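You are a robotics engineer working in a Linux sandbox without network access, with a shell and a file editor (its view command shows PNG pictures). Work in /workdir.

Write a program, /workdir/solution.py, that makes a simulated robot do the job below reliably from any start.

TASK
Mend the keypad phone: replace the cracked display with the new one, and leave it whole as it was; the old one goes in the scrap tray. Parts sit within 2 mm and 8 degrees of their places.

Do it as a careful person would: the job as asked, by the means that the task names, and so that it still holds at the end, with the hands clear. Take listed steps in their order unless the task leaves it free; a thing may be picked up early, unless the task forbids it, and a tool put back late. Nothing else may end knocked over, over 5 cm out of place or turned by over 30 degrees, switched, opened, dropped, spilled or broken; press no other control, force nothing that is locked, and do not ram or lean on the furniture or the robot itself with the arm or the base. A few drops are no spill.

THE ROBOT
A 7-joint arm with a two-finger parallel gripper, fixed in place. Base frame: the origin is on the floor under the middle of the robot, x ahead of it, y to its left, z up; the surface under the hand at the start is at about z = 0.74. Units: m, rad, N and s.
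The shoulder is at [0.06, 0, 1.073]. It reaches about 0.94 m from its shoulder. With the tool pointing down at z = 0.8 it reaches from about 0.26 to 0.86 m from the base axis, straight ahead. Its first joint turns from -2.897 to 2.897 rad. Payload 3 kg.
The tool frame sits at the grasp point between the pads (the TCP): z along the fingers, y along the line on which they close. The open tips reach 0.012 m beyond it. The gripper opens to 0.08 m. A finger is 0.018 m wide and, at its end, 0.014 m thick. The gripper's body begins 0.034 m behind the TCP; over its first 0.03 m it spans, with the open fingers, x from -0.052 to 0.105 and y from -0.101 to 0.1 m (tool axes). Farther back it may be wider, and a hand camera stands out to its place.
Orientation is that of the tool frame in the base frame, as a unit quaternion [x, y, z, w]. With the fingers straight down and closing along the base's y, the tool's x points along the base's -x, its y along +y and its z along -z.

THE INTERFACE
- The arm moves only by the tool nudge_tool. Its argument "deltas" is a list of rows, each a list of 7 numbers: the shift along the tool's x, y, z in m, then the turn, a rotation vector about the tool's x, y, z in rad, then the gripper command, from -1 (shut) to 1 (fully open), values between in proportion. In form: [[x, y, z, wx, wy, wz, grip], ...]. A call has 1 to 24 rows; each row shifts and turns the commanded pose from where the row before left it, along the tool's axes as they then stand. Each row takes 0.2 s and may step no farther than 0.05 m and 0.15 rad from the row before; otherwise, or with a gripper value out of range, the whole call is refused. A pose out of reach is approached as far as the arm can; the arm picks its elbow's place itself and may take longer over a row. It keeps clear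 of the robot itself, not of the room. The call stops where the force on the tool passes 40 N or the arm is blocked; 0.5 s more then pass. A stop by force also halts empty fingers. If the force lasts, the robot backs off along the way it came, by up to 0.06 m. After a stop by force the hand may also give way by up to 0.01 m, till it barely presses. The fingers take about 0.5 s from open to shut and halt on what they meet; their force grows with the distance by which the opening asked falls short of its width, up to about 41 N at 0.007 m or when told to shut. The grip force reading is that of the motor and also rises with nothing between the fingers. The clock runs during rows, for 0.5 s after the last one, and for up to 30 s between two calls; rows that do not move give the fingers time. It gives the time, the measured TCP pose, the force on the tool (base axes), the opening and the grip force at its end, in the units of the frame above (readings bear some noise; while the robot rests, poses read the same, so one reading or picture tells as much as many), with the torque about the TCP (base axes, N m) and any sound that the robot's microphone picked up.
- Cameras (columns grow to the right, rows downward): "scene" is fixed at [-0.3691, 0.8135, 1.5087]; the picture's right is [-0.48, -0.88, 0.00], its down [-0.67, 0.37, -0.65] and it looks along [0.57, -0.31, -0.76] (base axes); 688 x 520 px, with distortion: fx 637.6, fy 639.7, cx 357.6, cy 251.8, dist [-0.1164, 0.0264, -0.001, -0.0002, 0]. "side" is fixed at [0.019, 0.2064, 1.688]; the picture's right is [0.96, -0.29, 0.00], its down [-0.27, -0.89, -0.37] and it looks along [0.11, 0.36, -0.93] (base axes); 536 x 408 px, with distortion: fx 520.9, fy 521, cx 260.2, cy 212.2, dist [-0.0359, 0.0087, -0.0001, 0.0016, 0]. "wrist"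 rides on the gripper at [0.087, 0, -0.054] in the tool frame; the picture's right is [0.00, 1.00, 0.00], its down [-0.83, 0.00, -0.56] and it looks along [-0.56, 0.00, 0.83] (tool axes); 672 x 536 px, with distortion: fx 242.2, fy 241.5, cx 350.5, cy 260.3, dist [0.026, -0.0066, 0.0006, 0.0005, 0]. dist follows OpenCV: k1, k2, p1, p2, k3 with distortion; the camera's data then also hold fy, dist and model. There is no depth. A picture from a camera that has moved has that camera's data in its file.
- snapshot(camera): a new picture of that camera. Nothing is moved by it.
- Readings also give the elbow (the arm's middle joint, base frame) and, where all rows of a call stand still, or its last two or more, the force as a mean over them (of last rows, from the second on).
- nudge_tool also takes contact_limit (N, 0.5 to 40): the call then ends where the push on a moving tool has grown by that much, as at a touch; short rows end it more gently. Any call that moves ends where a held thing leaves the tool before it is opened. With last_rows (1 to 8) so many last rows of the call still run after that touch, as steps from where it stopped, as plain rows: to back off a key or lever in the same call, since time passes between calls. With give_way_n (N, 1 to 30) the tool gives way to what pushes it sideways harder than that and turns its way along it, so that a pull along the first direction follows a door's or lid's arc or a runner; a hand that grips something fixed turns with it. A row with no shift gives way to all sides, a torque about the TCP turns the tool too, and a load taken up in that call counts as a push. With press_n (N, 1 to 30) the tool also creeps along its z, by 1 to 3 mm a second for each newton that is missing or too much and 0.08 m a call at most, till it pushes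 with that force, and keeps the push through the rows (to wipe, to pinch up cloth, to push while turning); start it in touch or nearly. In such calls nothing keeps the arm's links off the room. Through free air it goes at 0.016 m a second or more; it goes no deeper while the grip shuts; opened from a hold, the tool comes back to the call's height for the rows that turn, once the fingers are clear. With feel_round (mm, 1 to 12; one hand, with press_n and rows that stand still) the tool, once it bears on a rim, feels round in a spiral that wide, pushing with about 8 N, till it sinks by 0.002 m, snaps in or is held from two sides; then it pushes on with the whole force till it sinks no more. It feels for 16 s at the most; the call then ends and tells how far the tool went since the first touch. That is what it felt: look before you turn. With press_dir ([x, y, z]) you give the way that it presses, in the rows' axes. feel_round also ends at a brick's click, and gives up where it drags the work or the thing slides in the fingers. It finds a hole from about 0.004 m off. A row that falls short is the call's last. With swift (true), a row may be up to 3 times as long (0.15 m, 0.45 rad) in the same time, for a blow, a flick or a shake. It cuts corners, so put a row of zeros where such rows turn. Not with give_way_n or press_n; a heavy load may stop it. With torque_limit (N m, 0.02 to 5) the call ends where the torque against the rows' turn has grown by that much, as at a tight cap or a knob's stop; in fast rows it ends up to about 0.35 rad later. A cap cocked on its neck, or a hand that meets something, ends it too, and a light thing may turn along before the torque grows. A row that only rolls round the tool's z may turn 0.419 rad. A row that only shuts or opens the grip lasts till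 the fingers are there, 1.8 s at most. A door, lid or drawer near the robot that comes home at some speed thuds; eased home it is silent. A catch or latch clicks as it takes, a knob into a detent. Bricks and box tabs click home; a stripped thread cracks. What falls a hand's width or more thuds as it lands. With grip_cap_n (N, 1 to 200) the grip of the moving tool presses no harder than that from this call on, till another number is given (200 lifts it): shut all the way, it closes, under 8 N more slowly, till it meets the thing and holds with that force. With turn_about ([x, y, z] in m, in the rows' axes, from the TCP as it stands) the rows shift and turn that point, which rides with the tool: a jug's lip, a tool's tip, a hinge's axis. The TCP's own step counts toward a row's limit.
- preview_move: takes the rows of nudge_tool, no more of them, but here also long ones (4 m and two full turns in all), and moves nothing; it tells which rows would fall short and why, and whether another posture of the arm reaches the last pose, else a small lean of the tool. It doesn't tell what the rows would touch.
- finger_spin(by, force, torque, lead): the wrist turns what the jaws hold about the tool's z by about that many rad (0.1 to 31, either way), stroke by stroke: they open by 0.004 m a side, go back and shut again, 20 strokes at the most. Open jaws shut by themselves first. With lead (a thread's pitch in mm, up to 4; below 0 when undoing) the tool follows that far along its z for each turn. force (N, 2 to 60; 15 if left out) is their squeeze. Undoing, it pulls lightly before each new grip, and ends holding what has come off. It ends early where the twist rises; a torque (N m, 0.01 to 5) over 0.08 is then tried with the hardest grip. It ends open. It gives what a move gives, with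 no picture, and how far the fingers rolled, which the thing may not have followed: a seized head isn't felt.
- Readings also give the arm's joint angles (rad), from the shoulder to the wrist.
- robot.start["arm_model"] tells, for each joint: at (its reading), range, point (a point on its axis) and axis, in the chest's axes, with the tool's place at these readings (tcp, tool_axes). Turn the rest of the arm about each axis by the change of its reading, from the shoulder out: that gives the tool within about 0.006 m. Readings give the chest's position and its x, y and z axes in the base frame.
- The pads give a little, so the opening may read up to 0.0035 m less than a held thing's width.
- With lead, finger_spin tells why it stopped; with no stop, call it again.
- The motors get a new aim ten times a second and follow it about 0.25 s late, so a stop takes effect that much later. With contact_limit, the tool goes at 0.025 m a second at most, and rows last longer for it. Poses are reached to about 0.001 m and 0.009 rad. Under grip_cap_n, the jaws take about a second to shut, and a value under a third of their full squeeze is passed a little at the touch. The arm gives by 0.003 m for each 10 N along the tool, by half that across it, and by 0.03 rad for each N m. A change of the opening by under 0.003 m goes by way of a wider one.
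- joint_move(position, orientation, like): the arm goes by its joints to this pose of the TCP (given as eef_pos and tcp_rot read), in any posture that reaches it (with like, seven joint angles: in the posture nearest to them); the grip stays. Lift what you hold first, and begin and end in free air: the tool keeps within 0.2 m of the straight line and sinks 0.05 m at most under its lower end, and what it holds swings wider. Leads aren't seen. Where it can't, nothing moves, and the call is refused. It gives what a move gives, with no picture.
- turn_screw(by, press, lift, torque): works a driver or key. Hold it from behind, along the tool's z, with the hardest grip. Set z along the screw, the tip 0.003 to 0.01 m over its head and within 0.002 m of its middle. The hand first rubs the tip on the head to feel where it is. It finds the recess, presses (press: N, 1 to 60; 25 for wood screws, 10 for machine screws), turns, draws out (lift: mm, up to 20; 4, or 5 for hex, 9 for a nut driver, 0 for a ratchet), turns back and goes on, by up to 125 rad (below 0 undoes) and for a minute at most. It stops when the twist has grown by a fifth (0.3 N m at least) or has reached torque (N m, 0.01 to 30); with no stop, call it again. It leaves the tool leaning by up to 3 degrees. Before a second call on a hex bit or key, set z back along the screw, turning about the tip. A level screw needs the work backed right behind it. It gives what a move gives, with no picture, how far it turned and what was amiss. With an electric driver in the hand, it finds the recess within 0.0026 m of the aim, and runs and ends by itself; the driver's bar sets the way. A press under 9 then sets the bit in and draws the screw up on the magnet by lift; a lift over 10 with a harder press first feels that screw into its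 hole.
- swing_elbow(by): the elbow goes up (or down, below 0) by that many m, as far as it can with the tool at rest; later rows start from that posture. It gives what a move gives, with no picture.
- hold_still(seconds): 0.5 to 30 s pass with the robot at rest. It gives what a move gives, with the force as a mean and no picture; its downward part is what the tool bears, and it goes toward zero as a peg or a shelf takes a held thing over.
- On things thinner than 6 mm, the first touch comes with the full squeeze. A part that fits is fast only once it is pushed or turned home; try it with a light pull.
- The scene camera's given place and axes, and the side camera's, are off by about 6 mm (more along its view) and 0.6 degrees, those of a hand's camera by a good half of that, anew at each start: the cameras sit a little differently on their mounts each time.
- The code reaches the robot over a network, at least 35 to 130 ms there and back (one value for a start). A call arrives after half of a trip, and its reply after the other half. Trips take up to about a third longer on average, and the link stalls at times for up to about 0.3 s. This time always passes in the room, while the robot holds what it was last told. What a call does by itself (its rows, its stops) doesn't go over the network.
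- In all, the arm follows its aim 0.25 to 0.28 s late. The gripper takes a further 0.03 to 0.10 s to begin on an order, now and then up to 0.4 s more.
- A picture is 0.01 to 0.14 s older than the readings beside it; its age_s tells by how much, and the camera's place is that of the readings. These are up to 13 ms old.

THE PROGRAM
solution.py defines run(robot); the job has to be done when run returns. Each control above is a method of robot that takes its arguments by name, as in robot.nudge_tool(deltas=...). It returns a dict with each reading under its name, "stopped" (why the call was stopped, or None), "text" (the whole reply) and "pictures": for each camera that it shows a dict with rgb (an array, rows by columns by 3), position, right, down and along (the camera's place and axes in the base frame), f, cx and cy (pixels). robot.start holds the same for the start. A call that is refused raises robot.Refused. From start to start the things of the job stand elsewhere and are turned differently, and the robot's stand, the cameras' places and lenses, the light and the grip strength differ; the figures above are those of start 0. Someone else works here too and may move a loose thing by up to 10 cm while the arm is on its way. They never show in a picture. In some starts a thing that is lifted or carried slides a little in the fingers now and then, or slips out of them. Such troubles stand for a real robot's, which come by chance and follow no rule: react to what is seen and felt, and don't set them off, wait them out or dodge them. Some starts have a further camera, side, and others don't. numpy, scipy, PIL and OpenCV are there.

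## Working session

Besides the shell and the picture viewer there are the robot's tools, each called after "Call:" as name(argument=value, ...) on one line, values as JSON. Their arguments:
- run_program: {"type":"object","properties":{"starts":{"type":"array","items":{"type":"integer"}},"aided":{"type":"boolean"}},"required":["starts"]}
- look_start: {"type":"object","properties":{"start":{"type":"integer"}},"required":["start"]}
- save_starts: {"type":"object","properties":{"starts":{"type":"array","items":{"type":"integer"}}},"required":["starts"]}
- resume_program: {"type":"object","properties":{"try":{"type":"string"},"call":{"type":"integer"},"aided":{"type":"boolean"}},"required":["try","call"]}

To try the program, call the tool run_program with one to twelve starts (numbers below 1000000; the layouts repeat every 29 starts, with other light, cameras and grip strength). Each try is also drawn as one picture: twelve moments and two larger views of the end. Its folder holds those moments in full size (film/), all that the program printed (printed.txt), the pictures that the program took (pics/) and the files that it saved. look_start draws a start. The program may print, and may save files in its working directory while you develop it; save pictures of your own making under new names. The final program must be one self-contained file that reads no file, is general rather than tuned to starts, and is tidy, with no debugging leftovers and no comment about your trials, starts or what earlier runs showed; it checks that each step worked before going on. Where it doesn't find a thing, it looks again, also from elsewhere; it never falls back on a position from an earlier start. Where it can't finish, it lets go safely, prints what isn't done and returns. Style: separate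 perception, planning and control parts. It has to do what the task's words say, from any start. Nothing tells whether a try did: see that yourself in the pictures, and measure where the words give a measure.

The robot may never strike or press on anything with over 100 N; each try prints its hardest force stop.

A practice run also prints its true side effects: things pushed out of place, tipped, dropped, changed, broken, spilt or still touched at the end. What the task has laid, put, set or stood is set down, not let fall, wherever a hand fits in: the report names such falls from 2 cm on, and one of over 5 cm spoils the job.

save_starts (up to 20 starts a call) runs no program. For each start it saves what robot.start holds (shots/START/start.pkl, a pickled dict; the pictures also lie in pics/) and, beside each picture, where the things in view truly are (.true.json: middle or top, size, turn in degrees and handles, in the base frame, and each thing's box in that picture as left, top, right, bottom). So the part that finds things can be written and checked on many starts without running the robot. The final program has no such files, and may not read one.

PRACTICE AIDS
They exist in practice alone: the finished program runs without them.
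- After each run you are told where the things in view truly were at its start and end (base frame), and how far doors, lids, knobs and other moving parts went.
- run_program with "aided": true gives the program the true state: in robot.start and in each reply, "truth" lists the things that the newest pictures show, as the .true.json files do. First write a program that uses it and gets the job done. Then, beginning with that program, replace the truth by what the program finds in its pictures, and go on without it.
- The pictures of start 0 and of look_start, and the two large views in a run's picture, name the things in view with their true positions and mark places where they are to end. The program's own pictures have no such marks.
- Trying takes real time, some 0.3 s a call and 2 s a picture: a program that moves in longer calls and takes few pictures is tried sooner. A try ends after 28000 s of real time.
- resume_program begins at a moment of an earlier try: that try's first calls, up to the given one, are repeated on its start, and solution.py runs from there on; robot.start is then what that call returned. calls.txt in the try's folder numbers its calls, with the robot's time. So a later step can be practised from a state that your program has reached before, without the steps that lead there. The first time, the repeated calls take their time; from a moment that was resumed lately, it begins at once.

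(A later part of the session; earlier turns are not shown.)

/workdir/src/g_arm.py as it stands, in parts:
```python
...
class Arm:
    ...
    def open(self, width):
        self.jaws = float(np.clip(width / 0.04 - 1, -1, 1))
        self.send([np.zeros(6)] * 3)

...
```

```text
truly, at the end (base frame, m): new display middle [0.52, 0.471, 0.772], turned 0.0 degrees; keypad middle [0.52, 0.422, 0.774], turned 0.0 degrees; menu rocker middle [0.52, 0.438, 0.777], turned -1.0 degrees; display frame middle [0.52, 0.475, 0.773], turned 0.0 degrees; front cover middle [0.52, 0.45, 0.774], turned 0.0 degrees; cracked display middle [0.668, 0.499, 0.746], turned 0.0 degrees; scrap top [0.675, 0.505, 0.744], turned 0.0 degrees; work rest middle [0.365, 0.435, 0.75], turned 0.0 degrees; display rest middle [0.664, 0.336, 0.746], turned -8.0 degrees; scrap tray middle [0.675, 0.505, 0.751], turned 0.0 degrees; thumb nut middle [0.207, 0.379, 0.752], turned 180.0 degrees; thumb nut middle [0.207, 0.432, 0.752], turned 180.0 degrees; keypad phone leaflet middle [0.51, 0.69, 0.873], turned 1.0 degrees; thumb nut middle [0.207, 0.484, 0.752], turned 180.0 degrees; thumb nut middle [0.207, 0.537, 0.752], turned 180.0 degrees; nylon washer middle [0.162, 0.397, 0.755], turned 0.0 degrees
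ne [ 0.11  0.13 -0.09  2.51  0.17 -0.77] m 1.00 s 1.00  
      truth ear speaker ([0.52, 0.499, 0.774], -1.0, 0, [0.772, 0.776])
== install keypad #246 t=382.9 pic 52
   locate keypad vs guess [-0.07 -0.    0.17 -0.1   0.35  0.05] m 0.94 s 1.00 [327.23 526.46 761.48] 
      truth keypad ([0.327, 0.528, 0.757], 0.0, 0, [0.753, 0.761])
   locate rocker vs guess [-0.02 -0.1  -0.2   2.61  0.47  0.44] m 0.99 s 1.00 [327.27 543.29 762.8 ] 
      truth menu rocker ([0.327, 0.544, 0.76], 0.0, 0, [0.758, 0.763])
   grasp #265 miss [-0.13 -0.22 -0.45  0.16 -0.32 -0.1 ] [327.5 527.8 768.5] F [-0.03, -0.05, 0.07] op 0.0393 20.0   t 407.9
   held keypad vs prior [-0.02  0.02  0.18  0.15  0.66  0.4 ] m 0.63 op 0.0393 room 1.07
   held keypad vs prior [ 0.03 -0.09  0.01 -0.22  0.13  0.07] m 0.65 op 0.0393 room 1.02
      slide [ 0.45 -0.41  1.19  1.96  1.84  0.15] F [-1.01  2.15  2.31]
      slide [ 0.21 -0.46  0.09 -0.07  0.15 -0.03] F [-1.74  2.78  2.22]
      slide [ 0.17 -0.16 -0.11 -0.07  0.31 -0.19] F [-2.86 -0.67  6.4 ]
   tuck (1, -1) True #278
== install keypad #281 t=436.0 pic 56
   locate keypad vs phone [ 0.05 -0.22  0.31  0.22 -0.02 -0.5 ] m 0.87 s 1.00  
      truth keypad ([0.52, 0.422, 0.774], -1.0, 0, [0.77, 0.778])
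== install rocker #285 t=440.9 pic 58
   locate rocker vs phone [ 0.34 -0.51 -0.15  1.42  0.42 -0.01] m 0.99 s 1.00  
      truth menu rocker ([0.52, 0.438, 0.777], -1.0, 0, [0.775, 0.78])
== install cover #289 t=446.8 pic 60
   locate cover vs guess [ 0.2  -0.03 -0.19  0.15 -0.11 -0.03] m 0.99 s 1.00 [399.75 490.09 760.22] 
      truth front cover ([0.4, 0.491, 0.757], 0.0, 0, [0.753, 0.761])
   grasp #305 miss [-0.25 -0.06  0.25  0.24  0.4  -0.12] [399.8 490.4 766.5] F [-0.07, 0.11, -0.24] op 0.0494 35.0   t 469.1
   held cover vs prior [-0.22  0.41 -0.26  0.46  0.41  0.24] m 0.79 op 0.0494 room 1.32
   held cover vs prior [ 0.04  0.16  0.07  0.29 -0.02 -0.02] m 0.88 op 0.0494 room 1.22
      slide [-0.21 -0.26  1.52 -0.63  1.94  0.18] F [1.26 2.22 2.61]
      #319 9 {'press_n': 2.5} [519.7 449.8 783.6] F [1.85, 3.23, 2.78] op 0.0494 34.8  snap t 489.0
      slide [-0.44  0.33 -0.09  0.18 -0.01 -0.13] F [1.85 3.23 2.78]
      slide [-0.25  0.41 -0.39  0.1   0.07 -0.13] F [-2.04  1.38 12.4 ]
   tuck (1, 1) True #320
== install cover #323 t=496.4 pic 64
   locate cover vs phone [ 0.    0.22  0.07  0.24 -0.04 -0.14] m 0.97 s 0.99  
      truth front cover ([0.52, 0.45, 0.774], 0.0, 0, [0.77, 0.778])
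MENDED
calls 329 pics 66 sim 504.0 real 619

start 8: the program ran to its end; ended at 509 s after 315 calls; force stops 0; side effects: none; picture: runs/021_start8/film.png
truly, at the start (base frame, m): new display middle [0.665, 0.418, 0.755], turned 13.0 degrees; keypad middle [0.52, 0.472, 0.774], turned 0.0 degrees; menu rocker middle [0.52, 0.488, 0.777], turned 0.0 degrees; front cover middle [0.52, 0.5, 0.774], turned 0.0 degrees; cracked display middle [0.52, 0.521, 0.772], turned 0.0 degrees; scrap top [0.675, 0.555, 0.744], turned 0.0 degrees
truly, at the end (base frame, m): new display middle [0.52, 0.521, 0.772], turned 0.0 degrees; keypad middle [0.52, 0.472, 0.774], turned 0.0 degrees; menu rocker middle [0.521, 0.488, 0.777], turned -1.0 degrees; display frame middle [0.52, 0.525, 0.773], turned 0.0 degrees; front cover middle [0.52, 0.5, 0.774], turned 0.0 degrees; cracked display middle [0.667, 0.546, 0.746], turned 132.0 degrees; scrap top [0.675, 0.555, 0.744], turned 0.0 degrees; work rest middle [0.365, 0.485, 0.75], turned 0.0 degrees; display rest middle [0.665, 0.418, 0.746], turned 10.0 degrees; scrap tray middle [0.675, 0.555, 0.751], turned 0.0 degrees; thumb nut middle [0.207, 0.429, 0.752], turned 180.0 degrees; thumb nut middle [0.207, 0.482, 0.752], turned 180.0 degrees; keypad phone leaflet middle [0.482, 0.743, 0.873], turned -1.0 degrees; thumb nut middle [0.207, 0.534, 0.752], turned 180.0 degrees; thumb nut middle [0.207, 0.587, 0.752], turned 180.0 degrees; nylon washer middle [0.162, 0.447, 0.755], turned 0.0 degrees
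774], 0.0, 0, [0.772, 0.776])
== install keypad #247 t=402.6 pic 56
   locate keypad vs guess [ 0.01  0.04 -0.21  0.13  0.09  0.04] m 0.94 s 1.00 [325.51 576.89 761.28] 
      truth keypad ([0.325, 0.578, 0.757], 0.0, 0, [0.753, 0.761])
   locate rocker vs guess [ 0.24  0.38 -0.31  1.53  0.17 -0.45] m 1.00 s 1.00 [325.72 594.28 762.52] 
      truth menu rocker ([0.326, 0.594, 0.76], 0.0, 0, [0.758, 0.763])
   grasp #258 miss [ 0.2   0.13 -0.35 -0.16 -0.   -0.05] [325.4 577.9 768.5] F [-0.14, 0.17, -0.01] op 0.0392 17.7   t 420.1
   held keypad vs prior [ 0.08  0.04  0.28  0.23 -0.07 -0.  ] m 0.87 op 0.0392 room 1.06
   held keypad vs prior [ 0.01 -0.19  0.14 -0.06 -0.05  0.01] m 0.89 op 0.0392 room 0.91
      #267 4 {'press_n': 2.5} [519.3 473.  787.3] F [-0.25, -2.45, 1.56] op 0.0392 17.7  pop t 433.2
      slide [-0.19 -0.41  1.33  2.03  1.9  -0.01] F [-0.26  0.39  2.56]
      slide [ 0.4  -0.75  0.12  0.01  0.04  0.08] F [-3.74  0.61  2.65]
      slide [ 0.4  -0.35  0.02  0.01  0.04  0.08] F [-2.39 -1.52  5.56]
   tuck (1, -1) True #270
== install keypad #273 t=446.1 pic 60
   locate keypad vs phone [ 0.28 -0.15  0.37  0.    0.11  0.04] m 0.96 s 1.00  
      truth keypad ([0.521, 0.472, 0.774], 0.0, 0, [0.77, 0.778])
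== install rocker #277 t=451.0 pic 62
   locate rocker vs phone [ 0.44  0.31 -0.37  1.87  0.37 -0.61] m 1.00 s 1.00  
      truth menu rocker ([0.521, 0.488, 0.777], -1.0, 0, [0.775, 0.78])
== install cover #281 t=457.0 pic 64
   locate cover vs guess [-0.15 -0.01  0.23  0.01  0.03 -0.02] m 0.94 s 1.00 [400.18 539.59 760.64] 
      truth front cover ([0.4, 0.54, 0.757], 0.0, 0, [0.753, 0.761])
   grasp #294 miss [ 0.63 -0.12  0.25  0.16 -0.   -0.1 ] [400.3 539.  766.6] F [0.06, -0.07, -0.16] op 0.0499 35.9   t 476.6
   held cover vs prior [-0.01  0.28 -0.29  0.11  0.4  -0.08] m 0.81 op 0.0499 room 1.41
   held cover vs prior [ 0.01  0.13  0.    0.16  0.02 -0.02] m 0.85 op 0.0499 room 1.37
      slide [-0.61 -0.22  1.5  -0.95  1.8  -0.04] F [2.56 2.82 1.56]
      #305 9 {'press_n': 2.5} [520.1 498.5 783.8] F [2.93, 5.3, 1.51] op 0.0499 35.7  snap t 494.5
      slide [-0.22  0.06 -0.09  0.19  0.18 -0.11] F [2.93 5.3  1.51]
      slide [-0.1   0.04 -0.19  0.11  0.1  -0.11] F [-2.85 -1.44 11.94]
   tuck (1, 1) True #306
== install cover #309 t=501.2 pic 68
   locate cover vs phone [-0.08 -0.09  0.05  0.43 -0.13 -0.17] m 0.88 s 0.99  
      truth front cover ([0.52, 0.5, 0.774], 0.0, 0, [0.77, 0.778])
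MENDED
calls 315 pics 70 sim 509.0 real 608

start 9: the program ran to its end; ended at 463 s after 300 calls; force stops 0; side effects: none; picture: runs/021_start9/film.png
truly, at the start (base frame, m): new display middle [0.643, 0.42, 0.755], turned 14.0 degrees; keypad middle [0.52, 0.522, 0.774], turned 0.0 degrees; menu rocker middle [0.52, 0.538, 0.777], turned 0.0 degrees; display frame middle [0.52, 0.575, 0.773], turned 0.0 degrees; front cover middle [0.52, 0.55, 0.774], turned 0.0 degrees; cracked display middle [0.52, 0.571, 0.772], turned 0.0 degrees; scrap top [0.675, 0.605, 0.744], turned 0.0 degrees
truly, at the end (base frame, m): new display middle [0.52, 0.571, 0.772], turned 0.0 degrees; keypad middle [0.52, 0.522, 0.774], turned 0.0 degrees; menu rocker middle [0.52, 0.537, 0.777], turned 0.0 degrees; display frame middle [0.52, 0.575, 0.773], turned 0.0 degrees; front cover middle [0.52, 0.55, 0.774], turned 0.0 degrees; cracked display middle [0.666, 0.597, 0.746], turned 134.0 degrees; scrap top [0.675, 0.605, 0.744], turned 0.0 degrees; work rest middle [0.365, 0.535, 0.75], turned 0.0 degrees; display rest middle [0.645, 0.423, 0.746], turned 11.0 degrees; scrap tray middle [0.675, 0.605, 0.751], turned 0.0 degrees; keypad phone leaflet middle [0.523, 0.784, 0.873], turned 1.0 degrees; thumb nut middle [0.207, 0.479, 0.752], turned 180.0 degrees; thumb nut middle [0.207, 0.532, 0.752], turned 180.0 degrees; thumb nut middle [0.207, 0.584, 0.752], turned 180.0 degrees; thumb nut middle [0.207, 0.637, 0.752], turned 180.0 degrees; nylon washer middle [0.162, 0.497, 0.755], turned 0.0 degrees
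 phone [-0.04  0.25 -0.05 -0.06 -0.19 -0.  ] m 1.00 s 1.00  
      truth ear speaker ([0.52, 0.599, 0.774], 0.0, 0, [0.772, 0.776])
== install keypad #227 t=354.3 pic 50
   locate keypad vs guess [ 0.16 -0.05  0.32 -0.27 -0.04 -0.01] m 0.93 s 1.00 [324.08 625.09 761.36] 
      truth keypad ([0.324, 0.627, 0.757], 0.0, 0, [0.753, 0.761])
   locate rocker vs guess [-0.24 -0.09 -0.15  0.94  0.12  0.38] m 1.00 s 1.00 [323.86 642.08 762.71] 
      truth menu rocker ([0.324, 0.642, 0.76], 0.0, 0, [0.758, 0.763])
   grasp #240 miss [ 0.58  0.2   0.05 -0.08  0.08 -0.03] [323.9 625.7 768.1] F [-0.15, -0.08, -0.1] op 0.0395 15.7   t 373.4
   held keypad vs prior [-0.2   0.07  0.24  0.1  -0.26  0.07] m 0.83 op 0.0395 room 0.66
   held keypad vs prior [ 0.02 -0.2   0.11 -0.17 -0.11 -0.1 ] m 0.86 op 0.0395 room 0.51
      slide [ 0.47 -0.26  2.39  1.96  1.98 -0.13] F [-2.21  0.43  2.51]
      slide [ 0.57 -0.6   0.95 -0.15  0.03 -0.04] F [-2.13  3.43  2.12]
      slide [ 0.37 -0.64 -0.26 -0.31  0.03 -0.2 ] F [-2.8  -0.5   5.86]
   tuck (1, -1) True #252
== install keypad #255 t=398.3 pic 54
   locate keypad vs phone [ 0.43 -0.24  0.04  0.04 -0.13  0.03] m 0.93 s 1.00  
      truth keypad ([0.52, 0.522, 0.774], 0.0, 0, [0.77, 0.778])
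== install rocker #259 t=403.2 pic 56
   locate rocker vs phone [ 0.31 -0.41 -0.32  1.46 -0.11  0.03] m 1.00 s 1.00  
      truth menu rocker ([0.52, 0.537, 0.777], 0.0, 0, [0.775, 0.78])
== install cover #263 t=409.0 pic 58
   locate cover vs guess [-0.05  0.21 -0.37  0.11  0.2   0.  ] m 0.97 s 1.00 [400.21 589.52 760.49] 
      truth front cover ([0.4, 0.59, 0.757], 0.0, 0, [0.753, 0.761])
   grasp #278 miss [ 0.55 -0.02 -0.45  0.24 -0.08  0.16] [400.2 589.  767.3] F [0.03, -0.02, -0.31] op 0.0495 28.0   t 430.2
   held cover vs prior [-0.31  0.28 -0.07 -0.09  0.22  0.1 ] m 0.83 op 0.0495 room 1.97
   held cover vs prior [ 0.02  0.19  0.07  0.29 -0.11 -0.  ] m 0.91 op 0.0495 room 1.93
      slide [-0.29  0.09  1.7  -0.61  1.89  0.25] F [1.11 2.77 2.44]
      #290 9 {'press_n': 2.5} [519.9 548.8 784.1] F [3.77, 7.09, 1.88] op 0.0495 28.3  snap t 448.7
      slide [-0.14  0.45 -0.2   0.44 -0.29  0.09] F [3.77 7.09 1.88]
      slide [-0.08  0.51 -0.21  0.28 -0.13 -0.07] F [-2.51 -0.91 12.37]
   tuck (1, 1) True #291
== install cover #294 t=455.4 pic 62
   locate cover vs phone [-0.14  0.3  -0.24  0.15 -0.19 -0.02] m 0.89 s 0.99  
      truth front cover ([0.52, 0.55, 0.774], 0.0, 0, [0.77, 0.778])
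MENDED
calls 300 pics 64 sim 462.9 real 563

start 10: the program ran to its end; ended at 510 s after 324 calls; force stops 0; side effects: none; picture: runs/021_start10/film.png
truly, at the start (base frame, m): new display middle [0.289, 0.592, 0.755], turned 15.0 degrees; keypad middle [0.12, 0.672, 0.774], turned 0.0 degrees; menu rocker middle [0.12, 0.688, 0.777], turned 0.0 degrees; display frame middle [0.12, 0.725, 0.773], turned 0.0 degrees; front cover middle [0.12, 0.7, 0.774], turned 0.0 degrees; cracked display middle [0.12, 0.721, 0.772], turned 0.0 degrees; scrap top [0.275, 0.755, 0.744], turned 0.0 degrees; display rest middle [0.289, 0.592, 0.746], turned 12.0 degrees
truly, at the end (base frame, m): new display middle [0.12, 0.721, 0.772], turned 0.0 degrees; keypad middle [0.121, 0.672, 0.774], turned 0.0 degrees; menu rocker middle [0.121, 0.688, 0.777], turned 0.0 degrees; display frame middle [0.12, 0.725, 0.773], turned 0.0 degrees; front cover middle [0.12, 0.7, 0.774], turned 0.0 degrees; cracked display middle [0.276, 0.755, 0.746], turned 0.0 degrees; scrap top [0.275, 0.755, 0.744], turned 0.0 degrees; work rest middle [-0.035, 0.685, 0.75], turned 0.0 degrees; display rest middle [0.289, 0.592, 0.746], turned 12.0 degrees; scrap tray middle [0.275, 0.755, 0.751], turned 0.0 degrees; keypad phone leaflet middle [0.119, 0.928, 0.873], turned 0.0 degrees; thumb nut middle [-0.193, 0.629, 0.752], turned 180.0 degrees; thumb nut middle [-0.193, 0.682, 0.752], turned 180.0 degrees; thumb nut middle [-0.193, 0.734, 0.752], turned 180.0 degrees; nylon washer middle [-0.238, 0.647, 0.755], turned 0.0 degrees; thumb nut middle [-0.193, 0.787, 0.752], turned 180.0 degrees
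hone [-0.09  0.08  0.07 -0.1   0.08  0.22] m 1.00 s 1.00  
      truth ear speaker ([0.12, 0.749, 0.774], 0.0, 0, [0.772, 0.776])
== install keypad #250 t=398.3 pic 54
   locate keypad vs guess [-0.15  0.07 -0.09 -0.12  0.09 -0.05] m 0.96 s 1.00 [-74.38 774.75 761.48] 
      truth keypad ([-0.074, 0.777, 0.757], 0.0, 0, [0.753, 0.761])
   locate rocker vs guess [-0.09  0.1  -0.29  1.56  0.13  0.01] m 1.00 s 1.00 [-74.58 791.86 762.73] 
      truth menu rocker ([-0.075, 0.792, 0.76], 0.0, 0, [0.758, 0.763])
   grasp #264 miss [ 0.26  0.14  0.15 -0.    0.    0.03] [-74.5 775.7 767.8] F [-0.12, -0.13, -0.12] op 0.0391 18.2   t 419.2
   held keypad vs prior [ 0.1   0.2   0.25  0.4   0.   -0.03] m 0.87 op 0.0391 room 0.60
   held keypad vs prior [ 0.01 -0.15  0.08 -0.14 -0.02 -0.  ] m 0.90 op 0.0391 room 0.53
      slide [ 0.35 -0.59  1.95  1.88  2.09 -0.07] F [-0.4   0.41  2.66]
      slide [ 0.18 -0.67  0.73  0.02  0.38 -0.15] F [-2.93  1.14  2.37]
      slide [ 0.3  -0.45 -0.07  0.1   0.3  -0.07] F [-0.96 -1.09  6.13]
   tuck (1, -1) True #276
== install keypad #279 t=444.3 pic 58
   locate keypad vs phone [ 0.33 -0.02  0.01  0.2  -0.34  0.05] m 0.91 s 1.00  
      truth keypad ([0.121, 0.672, 0.774], 0.0, 0, [0.77, 0.778])
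== install rocker #283 t=449.3 pic 60
   locate rocker vs phone [ 0.18  0.09 -0.38  2.12  0.02  0.05] m 1.00 s 1.00  
      truth menu rocker ([0.121, 0.688, 0.777], 0.0, 0, [0.775, 0.78])
== install cover #287 t=455.2 pic 62
   locate cover vs guess [-0.24  0.02  0.15 -0.1  -0.04 -0.01] m 0.94 s 1.00 [  0.63 738.72 760.46] 
      truth front cover ([0.001, 0.739, 0.757], 0.0, 0, [0.753, 0.761])
   grasp #303 miss [ 0.55  0.33 -0.35  0.24  0.41  0.12] [  0.3 738.2 767. ] F [0.01, 0.1, -0.1] op 0.0494 35.2   t 477.9
   held cover vs prior [ 0.05  0.51  0.03  0.91 -0.46  0.05] m 0.86 op 0.0494 room 1.56
   held cover vs prior [-0.02  0.07 -0.09 -0.06  0.05  0.05] m 0.89 op 0.0494 room 1.68
      slide [-0.03  0.05  1.73 -0.61  2.03  0.22] F [0.21 0.78 2.4 ]
      #314 9 {'press_n': 2.5} [120.5 698.6 784.2] F [1.56, 5.6, 1.4] op 0.0494 35.3  snap t 495.2
      slide [ 0.01  0.27  0.13  0.28 -0.49 -0.01] F [1.56 5.6  1.4 ]
      slide [-0.02  0.29  0.13  0.36 -0.41 -0.01] F [-0.64 -1.73 12.19]
   tuck (1, 1) True #315
== install cover #318 t=502.3 pic 66
   locate cover vs phone [-0.15  0.26  0.15  0.3  -0.06  0.13] m 0.92 s 0.99  
      truth front cover ([0.12, 0.7, 0.774], 0.0, 0, [0.77, 0.778])
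MENDED
calls 324 pics 68 sim 510.1 real 615

start 11: the program ran to its end; ended at 519 s after 332 calls; force stops 0; side effects: none; picture: runs/021_start11/film.png
truly, at the start (base frame, m): new display middle [0.634, 0.434, 0.755], turned 33.0 degrees; keypad middle [0.52, 0.522, 0.774], turned 0.0 degrees; menu rocker middle [0.52, 0.538, 0.777], turned 0.0 degrees; display frame middle [0.52, 0.575, 0.773], turned 0.0 degrees; front cover middle [0.52, 0.55, 0.774], turned 0.0 degrees; cracked display middle [0.52, 0.571, 0.772], turned 0.0 degrees; scrap top [0.643, 0.593, 0.744], turned -54.0 degrees
truly, at the end (base frame, m): new display middle [0.52, 0.571, 0.772], turned 0.0 degrees; keypad middle [0.52, 0.523, 0.774], turned 0.0 degrees; menu rocker middle [0.52, 0.538, 0.777], turned 0.0 degrees; display frame middle [0.52, 0.575, 0.773], turned 0.0 degrees; front cover middle [0.52, 0.55, 0.774], turned 0.0 degrees; cracked display middle [0.63, 0.58, 0.746], turned 136.0 degrees; scrap top [0.643, 0.593, 0.744], turned -54.0 degrees; work rest middle [0.365, 0.535, 0.75], turned 0.0 degrees; display rest middle [0.634, 0.434, 0.746], turned 30.0 degrees; scrap tray middle [0.643, 0.593, 0.751], turned -54.0 degrees; thumb nut middle [0.207, 0.479, 0.752], turned 180.0 degrees; thumb nut middle [0.207, 0.532, 0.752], turned 180.0 degrees; keypad phone leaflet middle [0.559, 0.789, 0.873], turned 0.0 degrees; thumb nut middle [0.207, 0.584, 0.752], turned 180.0 degrees; nylon washer middle [0.162, 0.497, 0.755], turned 0.0 degrees; thumb nut middle [0.207, 0.637, 0.752], turned 180.0 degrees
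 0.642, 0.76], 0.0, 0, [0.758, 0.763])
   grasp #253 miss [-0.02  0.14  0.45  0.08 -0.08  0.  ] [325.5 626.6 767.7] F [-0.18, 0.05, 0.0] op 0.0392 18.3   t 396.1
   held keypad vs prior [-0.23 -0.61  0.57 -0.54  0.21  0.2 ] m 0.81 op 0.0392 room -0.11
   held keypad vs prior [-0.01 -0.08  0.03 -0.1   0.    0.01] m 0.82 op 0.0392 room -0.16
      slide [ 0.49 -0.64  2.21  1.79  2.15  0.06] F [-0.51 -0.42  2.74]
      slide [ 0.33 -0.58  1.    0.01  0.37  0.21] F [-2.89 -0.12  2.16]
      slide [ 0.25 -0.36  0.8   0.09  0.29  0.13] F [-2.1  -0.96  5.93]
      slide [-0.53 -0.58  0.8   0.01  0.21  0.05] F [0.86 0.32 2.54]
      slide [-0.23 -0.32  0.7  -0.15  0.21  0.05] F [-0.43 -3.21  5.76]
   tuck (1, -1) False #269
   held keypad vs prior [-0.01 -0.06  0.05 -0.1  -0.03  0.01] m 0.83 op 0.0392 room -0.21
      slide [-0.5  -0.8   2.54  2.1  -2.01  0.05] F [-0.32 -0.34  2.6 ]
      slide [-0.67 -1.08  1.05  0.16 -0.06  0.23] F [ 3.42 -0.47  2.12]
      slide [-0.41 -0.26  0.65 -0.17  0.1   0.23] F [-1.95 -4.39  5.94]
   tuck (-1, -1) True #280
== install keypad #283 t=448.8 pic 53
   locate keypad vs phone [-0.3   0.05  0.17 -0.08  0.02  0.04] m 0.94 s 1.00  
      truth keypad ([0.52, 0.523, 0.774], 0.0, 0, [0.77, 0.778])
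== install rocker #287 t=453.6 pic 55
   locate rocker vs phone [-0.28 -0.28  0.37  1.04 -0.   -0.13] m 1.00 s 1.00  
      truth menu rocker ([0.52, 0.538, 0.777], 0.0, 0, [0.775, 0.78])
== install cover #291 t=459.5 pic 57
   locate cover vs guess [ 0.04 -0.31 -0.01 -0.   -0.08  0.06] m 0.94 s 1.00 [399.94 590.16 760.58] 
      truth front cover ([0.4, 0.591, 0.757], 0.0, 0, [0.753, 0.761])
   grasp #308 miss [ 0.58 -0.45  0.35 -0.08 -0.24  0.12] [400.4 589.6 766.5] F [0.07, 0.2, 0.01] op 0.0496 36.3   t 483.2
   held cover vs prior [-0.23  0.27 -0.37 -0.4  -0.4   0.08] m 0.75 op 0.0496 room 1.34
   held cover vs prior [ 0.01  0.23  0.05  0.2  -0.12  0.02] m 0.88 op 0.0496 room 1.28
      slide [-0.35 -0.19  1.68 -0.76  2.16  0.1 ] F [0.78 3.16 1.73]
      #322 9 {'press_n': 2.5} [520.  548.9 783.5] F [2.62, 5.31, 1.43] op 0.0496 36.4  snap t 504.2
      slide [-0.16  0.45 -0.32  0.21 -0.27 -0.07] F [2.62 5.31 1.43]
      slide [-0.16  0.45 -0.32  0.21 -0.27 -0.07] F [-2.94 -0.49 11.6 ]
   tuck (1, 1) True #323
== install cover #326 t=511.1 pic 61
   locate cover vs phone [-0.01  0.15  0.08  0.16  0.09  0.05] m 0.90 s 0.99  
      truth front cover ([0.52, 0.55, 0.774], 0.0, 0, [0.77, 0.778])
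MENDED
calls 332 pics 63 sim 518.8 real 614

start 12: the program ran to its end; ended at 453 s after 285 calls; force stops 0; side effects: none; picture: runs/021_start12/film.png
truly, at the start (base frame, m): new display middle [0.632, 0.434, 0.755], turned -14.0 degrees; keypad middle [0.47, 0.522, 0.774], turned 0.0 degrees; menu rocker middle [0.47, 0.538, 0.777], turned 0.0 degrees; display frame middle [0.47, 0.575, 0.773], turned 0.0 degrees; front cover middle [0.47, 0.55, 0.774], turned 0.0 degrees; cracked display middle [0.47, 0.571, 0.772], turned 0.0 degrees; scrap top [0.613, 0.59, 0.744], turned 106.0 degrees; work rest middle [0.315, 0.535, 0.75], turned 0.0 degrees; thumb nut middle [0.157, 0.479, 0.752], turned 180.0 degrees; thumb nut middle [0.157, 0.532, 0.752], turned 180.0 degrees; nylon washer middle [0.112, 0.431, 0.755], turned 0.0 degrees; display rest middle [0.632, 0.434, 0.746], turned -17.0 degrees; fittings board middle [0.1, 0.53, 0.746], turned 0.0 degrees; corner block middle [0.049, 0.43, 0.753], turned 0.0 degrees; scrap tray middle [0.613, 0.59, 0.751], turned 106.0 degrees; keypad phone leaflet middle [0.464, 0.793, 0.873], turned 1.0 degrees
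truly, at the end (base frame, m): new display middle [0.47, 0.571, 0.772], turned 0.0 degrees; keypad middle [0.47, 0.522, 0.774], turned 0.0 degrees; menu rocker middle [0.47, 0.538, 0.777], turned 0.0 degrees; display frame middle [0.47, 0.575, 0.773], turned 0.0 degrees; front cover middle [0.47, 0.55, 0.774], turned 0.0 degrees; cracked display middle [0.603, 0.58, 0.746], turned 137.0 degrees; scrap top [0.613, 0.59, 0.744], turned 106.0 degrees; work rest middle [0.315, 0.535, 0.75], turned 0.0 degrees; display rest middle [0.632, 0.434, 0.746], turned -17.0 degrees; scrap tray middle [0.613, 0.59, 0.751], turned 106.0 degrees; thumb nut middle [0.157, 0.479, 0.752], turned 180.0 degrees; thumb nut middle [0.157, 0.532, 0.752], turned 180.0 degrees; keypad phone leaflet middle [0.464, 0.793, 0.873], turned 1.0 degrees; thumb nut middle [0.157, 0.584, 0.752], turned 180.0 degrees; thumb nut middle [0.157, 0.637, 0.752], turned 180.0 degrees; nylon washer middle [0.112, 0.497, 0.755], turned 0.0 degrees
s phone [-0.04 -0.02 -0.   -0.27 -0.13  0.05] m 1.00 s 1.00  
      truth ear speaker ([0.47, 0.599, 0.774], 0.0, 0, [0.772, 0.776])
== install keypad #212 t=343.2 pic 48
   locate keypad vs guess [ 0.11 -0.21  0.23 -0.17 -0.17 -0.02] m 0.94 s 1.00 [274.44 626.33 761.47] 
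      truth keypad ([0.274, 0.628, 0.757], 0.0, 0, [0.753, 0.761])
   locate rocker vs guess [ 0.3  -0.1  -0.15  1.43 -0.02  0.26] m 1.00 s 1.00 [274.75 643.26 762.83] 
      truth menu rocker ([0.275, 0.644, 0.76], 0.0, 0, [0.758, 0.763])
   grasp #227 miss [ 0.82 -0.02  0.15  0.08  0.24 -0.16] [274.5 626.7 767.8] F [-0.11, 0.02, 0.0] op 0.0392 19.9   t 364.8
   held keypad vs prior [-0.11  0.02  0.24  0.28  0.18  0.02] m 0.91 op 0.0392 room 0.56
   held keypad vs prior [-0.01 -0.19  0.12 -0.03 -0.04  0.06] m 0.95 op 0.0392 room 0.45
      slide [ 0.29 -0.89  1.8   1.87  1.93  0.23] F [-0.1   2.16  2.43]
      slide [ 0.47 -1.07  0.26  0.01  0.07  0.23] F [-3.74  0.57  2.44]
      slide [ 0.4  -0.55  0.16  0.09 -0.01  0.07] F [-1.05 -1.02  5.62]
   tuck (1, -1) True #239
== install keypad #242 t=389.7 pic 52
   locate keypad vs phone [-0.43 -0.11  0.02  0.02  0.06  0.07] m 0.95 s 1.00  
      truth keypad ([0.47, 0.522, 0.774], 0.0, 0, [0.77, 0.778])
== install rocker #246 t=394.6 pic 54
   locate rocker vs phone [-0.07 -0.24 -0.18  1.64  0.01  0.31] m 1.00 s 1.00  
      truth menu rocker ([0.47, 0.538, 0.777], 0.0, 0, [0.775, 0.78])
== install cover #250 t=400.4 pic 56
   locate cover vs guess [ 0.06 -0.35  0.45 -0.32 -0.18  0.  ] m 0.94 s 1.00 [349.88 590.1  760.47] 
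      truth front cover ([0.35, 0.591, 0.757], 0.0, 0, [0.753, 0.761])
   grasp #263 miss [-0.28  0.38 -0.15  0.08  0.08  0.08] [349.5 590.4 766.8] F [0.17, 0.03, -0.18] op 0.0495 19.6   t 419.9
   held cover vs prior [-0.12  0.24 -0.28  0.3   0.27  0.16] m 0.86 op 0.0495 room 1.81
   held cover vs prior [-0.    0.1  -0.05  0.05 -0.01  0.01] m 0.85 op 0.0495 room 1.86
      slide [ 0.16 -0.1   1.39 -0.86  1.81 -0.  ] F [0.94 2.5  1.87]
      #275 9 {'press_n': 2.5} [469.8 549.8 783.8] F [5.47, 6.17, 1.97] op 0.0495 19.3  snap t 438.0
      slide [-0.27  0.17 -0.33  0.19 -0.06  0.01] F [5.47 6.17 1.97]
      slide [-0.25  0.25 -0.43  0.11 -0.14  0.01] F [-1.52 -0.9  12.05]
   tuck (1, 1) True #276
== install cover #279 t=445.4 pic 60
   locate cover vs phone [-0.1  -0.15  0.34  0.18  0.09 -0.02] m 0.89 s 0.99  
      truth front cover ([0.47, 0.55, 0.774], 0.0, 0, [0.77, 0.778])
MENDED
calls 285 pics 62 sim 452.9 real 559

start 13: the program ran to its end; ended at 571 s after 367 calls; force stops 0; side effects: none; picture: runs/021_start13/film.png
truly, at the start (base frame, m): new display middle [0.632, 0.38, 0.755], turned -29.0 degrees; keypad middle [0.52, 0.472, 0.774], turned 0.0 degrees; menu rocker middle [0.52, 0.488, 0.777], turned 0.0 degrees; front cover middle [0.52, 0.5, 0.774], turned 0.0 degrees; cracked display middle [0.52, 0.521, 0.772], turned 0.0 degrees; scrap top [0.675, 0.555, 0.744], turned 0.0 degrees; nylon washer middle [0.162, 0.381, 0.755], turned 0.0 degrees; nylon washer middle [0.162, 0.447, 0.755], turned 0.0 degrees; corner block middle [0.099, 0.379, 0.753], turned 0.0 degrees; thumb nut middle [0.207, 0.429, 0.752], turned 180.0 degrees; corner block middle [0.102, 0.445, 0.753], turned 90.0 degrees; thumb nut middle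 [0.207, 0.482, 0.752], turned 180.0 degrees; nylon washer middle [0.162, 0.513, 0.755], turned 0.0 degrees; fittings board middle [0.15, 0.48, 0.746], turned 0.0 degrees; corner block middle [0.102, 0.514, 0.753], turned 180.0 degrees; thumb nut middle [0.207, 0.534, 0.752], turned 180.0 degrees
truly, at the end (base frame, m): new display middle [0.52, 0.521, 0.772], turned 0.0 degrees; keypad middle [0.52, 0.472, 0.774], turned 0.0 degrees; menu rocker middle [0.52, 0.487, 0.777], turned 0.0 degrees; display frame middle [0.52, 0.524, 0.773], turned 0.0 degrees; front cover middle [0.52, 0.5, 0.774], turned 0.0 degrees; cracked display middle [0.666, 0.547, 0.746], turned 132.0 degrees; scrap top [0.675, 0.555, 0.744], turned 0.0 degrees; work rest middle [0.365, 0.485, 0.75], turned 0.0 degrees; display rest middle [0.632, 0.38, 0.746], turned -32.0 degrees; scrap tray middle [0.675, 0.555, 0.751], turned 0.0 degrees; thumb nut middle [0.207, 0.429, 0.752], turned 180.0 degrees; thumb nut middle [0.207, 0.482, 0.752], turned 180.0 degrees; keypad phone leaflet middle [0.517, 0.747, 0.873], turned -1.0 degrees; thumb nut middle [0.207, 0.534, 0.752], turned 180.0 degrees; thumb nut middle [0.207, 0.587, 0.752], turned 180.0 degrees; nylon washer middle [0.162, 0.447, 0.755], turned 0.0 degrees
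4 -0.15  0.06 -0.08 -0.11] m 0.93 s 1.00  
      truth keypad ([0.521, 0.472, 0.774], 0.0, 0, [0.77, 0.778])
   locate rocker vs phone [ 0.45 -0.13 -0.37  1.1  -0.06 -0.11] m 1.00 s 1.00  
      truth menu rocker ([0.521, 0.487, 0.777], 0.0, 0, [0.775, 0.78])
   grasp #289 miss [ 0.54  0.09 -0.15 -0.24  0.08  0.28] [520.5 471.2 785. ] F [0.03, -0.05, 0.23] op 0.0391 17.4   t 459.6
   held keypad vs prior [-0.03 -0.13  0.19 -0.08 -0.18  0.16] m 0.85 op 0.0391 room 0.94
   held keypad vs prior [-0.   -0.2   0.15 -0.09  0.    0.01] m 0.87 op 0.0391 room 0.78
      #301 14 {'contact_limit': 1.5} [517.8 473.3 788.1] F [-0.1, 0.3, -0.3] op 0.0391 17.4 stopped in row 8: the force on the tool changed by as much as was asked; the commanded pose now lies on the row's line, as far along as the tool got snap t 473.6
      slide [ 0.54 -0.54  2.27  2.26  2.08  0.27] F [-0.46  2.11  2.27]
      slide [ 0.23 -0.62  0.74  0.4   0.22  0.11] F [-0.37  0.28  1.95]
      slide [ 0.37 -0.26 -0.16  0.23  0.06  0.02] F [ 0.95 -0.79  5.97]
   tuck (1, -1) True #305
== install keypad #308 t=487.8 pic 56
   locate keypad vs phone [ 0.48 -0.24  0.3  -0.13 -0.03  0.07] m 0.94 s 1.00  
      truth keypad ([0.52, 0.472, 0.774], 0.0, 0, [0.77, 0.778])
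== install rocker #312 t=492.8 pic 58
   locate rocker vs phone [ 0.41 -0.29 -0.18  2.3   0.06  0.03] m 1.00 s 1.00  
      truth menu rocker ([0.521, 0.487, 0.777], 0.0, 0, [0.775, 0.78])
== install cover #316 t=498.9 pic 60
   locate cover vs guess [-0.39  0.09  0.02  0.04  0.08 -0.04] m 0.97 s 0.99 [398.95 539.8  760.28] 
      truth front cover ([0.399, 0.54, 0.757], 0.0, 0, [0.753, 0.761])
   grasp #346 miss [-0.17  0.12  0.35 -0.    0.16  0.2 ] [398.8 540.  766.2] F [0.16, 0.24, 0.3] op 0.0498 30.3   t 536.3
   held cover vs prior [-0.14  0.22  0.02  0.33  0.47 -0.21] m 0.86 op 0.0498 room 0.94
   held cover vs prior [ 0.06  0.16 -0.08 -0.04 -0.06 -0.  ] m 0.92 op 0.0498 room 1.04
      slide [-0.26  0.24  1.15 -0.52  2.03  0.04] F [1.55 1.73 2.22]
      #357 9 {'press_n': 2.5} [520.2 499.5 783.2] F [6.72, 5.92, 1.97] op 0.0498 30.6  snap t 555.5
      slide [ 0.04  0.42 -0.06  0.21  0.33 -0.12] F [6.72 5.92 1.97]
      slide [ 0.08  0.36 -0.16  0.37  0.16 -0.12] F [ 0.72  1.65 11.86]
   tuck (1, 1) True #358
== install cover #361 t=563.2 pic 64
   locate cover vs phone [ 0.02  0.17  0.01 -0.   -0.25 -0.18] m 0.85 s 0.99  
      truth front cover ([0.52, 0.5, 0.774], 0.0, 0, [0.77, 0.778])
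MENDED
calls 367 pics 66 sim 571.0 real 660
```

```bash
cd /workdir; cat > ev.py <<'E'
import sys,glob,re
for d in sorted(glob.glob(f'runs/{sys.argv[1]}*')):
    import os
    f=d+'/dev.txt' if os.path.exists(d+'/dev.txt') else d+'/printed.txt'
    out=[]
    for l in open(f):
        if l.startswith('=='): out.append('|'+''.join(w[0] for w in l.split('#')[0].split()[1:]))
        elif l.startswith('The '): out.append('['+l.strip().split(':')[1].split(';')[0].strip()+']')
        elif 'tuck (' in l: out.append('T' if 'True' in l else 'tuckFAIL')
        elif l.startswith('NOT') or l.startswith('MENDED') or 'Error' in l: out.append(l.strip())
        else:
            m=re.findall(r'(snap|pop|thud|click|crack\w*) t ',l)
            if m and not l.strip().startswith('grasp'): out.append(m[0].upper())
    print(d[5:],' '.join(out))
E
python ev.py 021; grep -v truth runs/021_start4/printed.txt | grep -E "keypad vs phone|rocker vs phone|==" | cut -c1-150 | tail -28
```

```text
021_start10 |sc POP |sc |sk |sk |sf POP |sf |sod |sod |ind [it slipped out of the fingers] |rnd |ind [it sits too high in the fingers to be seated] |rnd |ind T |ind |if SNAP T |if |is |ik T |ik |ir |ic SNAP T |ic MENDED
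021_start11 |sc POP |sc |sk |sk |sf POP |sf |sod |sod |ind T |ind |if SNAP T |if |is |ik tuckFAIL T |ik |ir |ic SNAP T |ic MENDED
021_start12 |sc POP |sc |sk |sk |sf POP |sf |sod |sod |ind T |ind |if SNAP T |if |is |ik T |ik |ir |ic SNAP T |ic MENDED
021_start13 |sc POP |sc |sk |sk |sf POP |sf |sod |sod |ind T |ind |if SNAP T |if |is |ik POP T |ik SNAP T |ik |ir |ic SNAP T |ic MENDED
021_start2 |sc POP |sc |sk |sk |sf POP |sf |sod |sod |ind T |ind [it slipped out of the fingers] |rnd |ind T |ind T |ind |if SNAP T |if |is |ik T |ik |ir |ic SNAP T |ic MENDED
021_start25 |sc POP |sc |sk |sk |sf POP |sf |sod |sod |ind [it sits too high in the fingers to be seated] |rnd |ind T |ind |if SNAP T |if |is |ik T |ik |ir |ic SNAP T |ic MENDED
021_start28 |sc POP |sc |sk |sk |sf POP SNAP POP |sf |sod |sod |ind T |ind T |ind |if SNAP T |if |is |ik T |ik |ir |ic SNAP T |ic MENDED
021_start4 |sc POP |sc |sk [it slipped out of the fingers] |rk |sk |sk |sf POP |sf |sod |sod |ind T |ind |if SNAP T |if POP SNAP T |if |is |ik POP T |ik SNAP T |ik T |ik T |ik T |ik T |ik T |ik T NOT DONE Stuck('the keypad cannot be brought to its place')
021_start6 |sc POP |sc |sk |sk |sf POP |sf |sod |sod |ind T |ind |if SNAP T |if |is |ik T |ik |ir |ic SNAP T |ic MENDED
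021_start7 |sc POP |sc |sk |sk |sf POP |sf |sod |sod |ind T |ind T |ind |if SNAP T |if |is |ik T |ik |ir |ic SNAP T |ic MENDED
021_start8 |sc POP |sc |sk |sk |sf POP |sf |sod |sod |ind [it slipped out of the fingers] |rnd |ind T |ind |if SNAP T |if |is |ik POP T |ik |ir |ic SNAP T |ic MENDED
021_start9 |sc POP |sc |sk |sk |sf POP |sf |sod |sod |ind [something is in the way of the fingers] |rnd |ind T |ind |if SNAP T |if |is |ik T |ik |ir |ic SNAP T |ic MENDED
== install new display #154 t=259.1 pic 36
== install new display #185 t=311.1 pic 40
== install frame #189 t=316.0 pic 42
== install frame #217 t=361.2 pic 46
== install frame #256 t=415.8 pic 50
== install speaker #260 t=420.8 pic 52
== install keypad #264 t=427.6 pic 54
== install keypad #292 t=472.7 pic 58
   locate keypad vs phone [ 0.27 -0.25  0.17  0.17 -0.12  0.14] m 0.94 s 1.00  
   locate rocker vs phone [-0.07 -0.28 -0.05  0.25  0.08  0.49] m 1.00 s 1.00  
== install keypad #321 t=516.8 pic 62
   locate keypad vs phone [ 0.35 -0.6   0.42 -0.05 -0.26  0.09] m 0.94 s 1.00  
   locate rocker vs phone [ 0.01 -0.85  0.34 -0.12 -0.2   0.24] m 1.00 s 1.00  
== install keypad #351 t=563.0 pic 66
   locate keypad vs phone [ 0.15  0.32  0.27  0.09 -0.07  0.16] m 0.92 s 1.00  
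   locate rocker vs phone [ 0.34  0.5   0.09  2.   -0.    0.54] m 1.00 s 1.00  
== install keypad #379 t=605.0 pic 70
   locate keypad vs phone [ 0.45  0.24  0.2   0.23 -0.22  0.12] m 0.94 s 1.00  
   locate rocker vs phone [ 0.47  0.53 -0.04  1.54 -0.19 -0.2 ] m 0.99 s 1.00  
== install keypad #405 t=645.4 pic 74
   locate keypad vs phone [ 0.33 -0.42  0.04  0.29 -0.1   0.09] m 0.95 s 1.00  
   locate rocker vs phone [ 0.39 -0.54 -0.11  0.05 -0.41 -0.16] m 0.99 s 1.00  
== install keypad #431 t=685.6 pic 78
   locate keypad vs phone [ 0.53  0.23  0.13  0.17 -0.39  0.05] m 0.88 s 1.00  
   locate rocker vs phone [ 0.12  0.43  0.01  0.72 -0.08 -0.1 ] m 0.92 s 1.00  
== install keypad #458 t=726.9 pic 82
   locate keypad vs phone [ 0.48  0.24  0.12  0.07 -0.29  0.06] m 0.89 s 1.00  
   locate rocker vs phone [ 0.86 -0.32  0.03 -0.38 -0.67  0.5 ] m 0.92 s 1.00  
```

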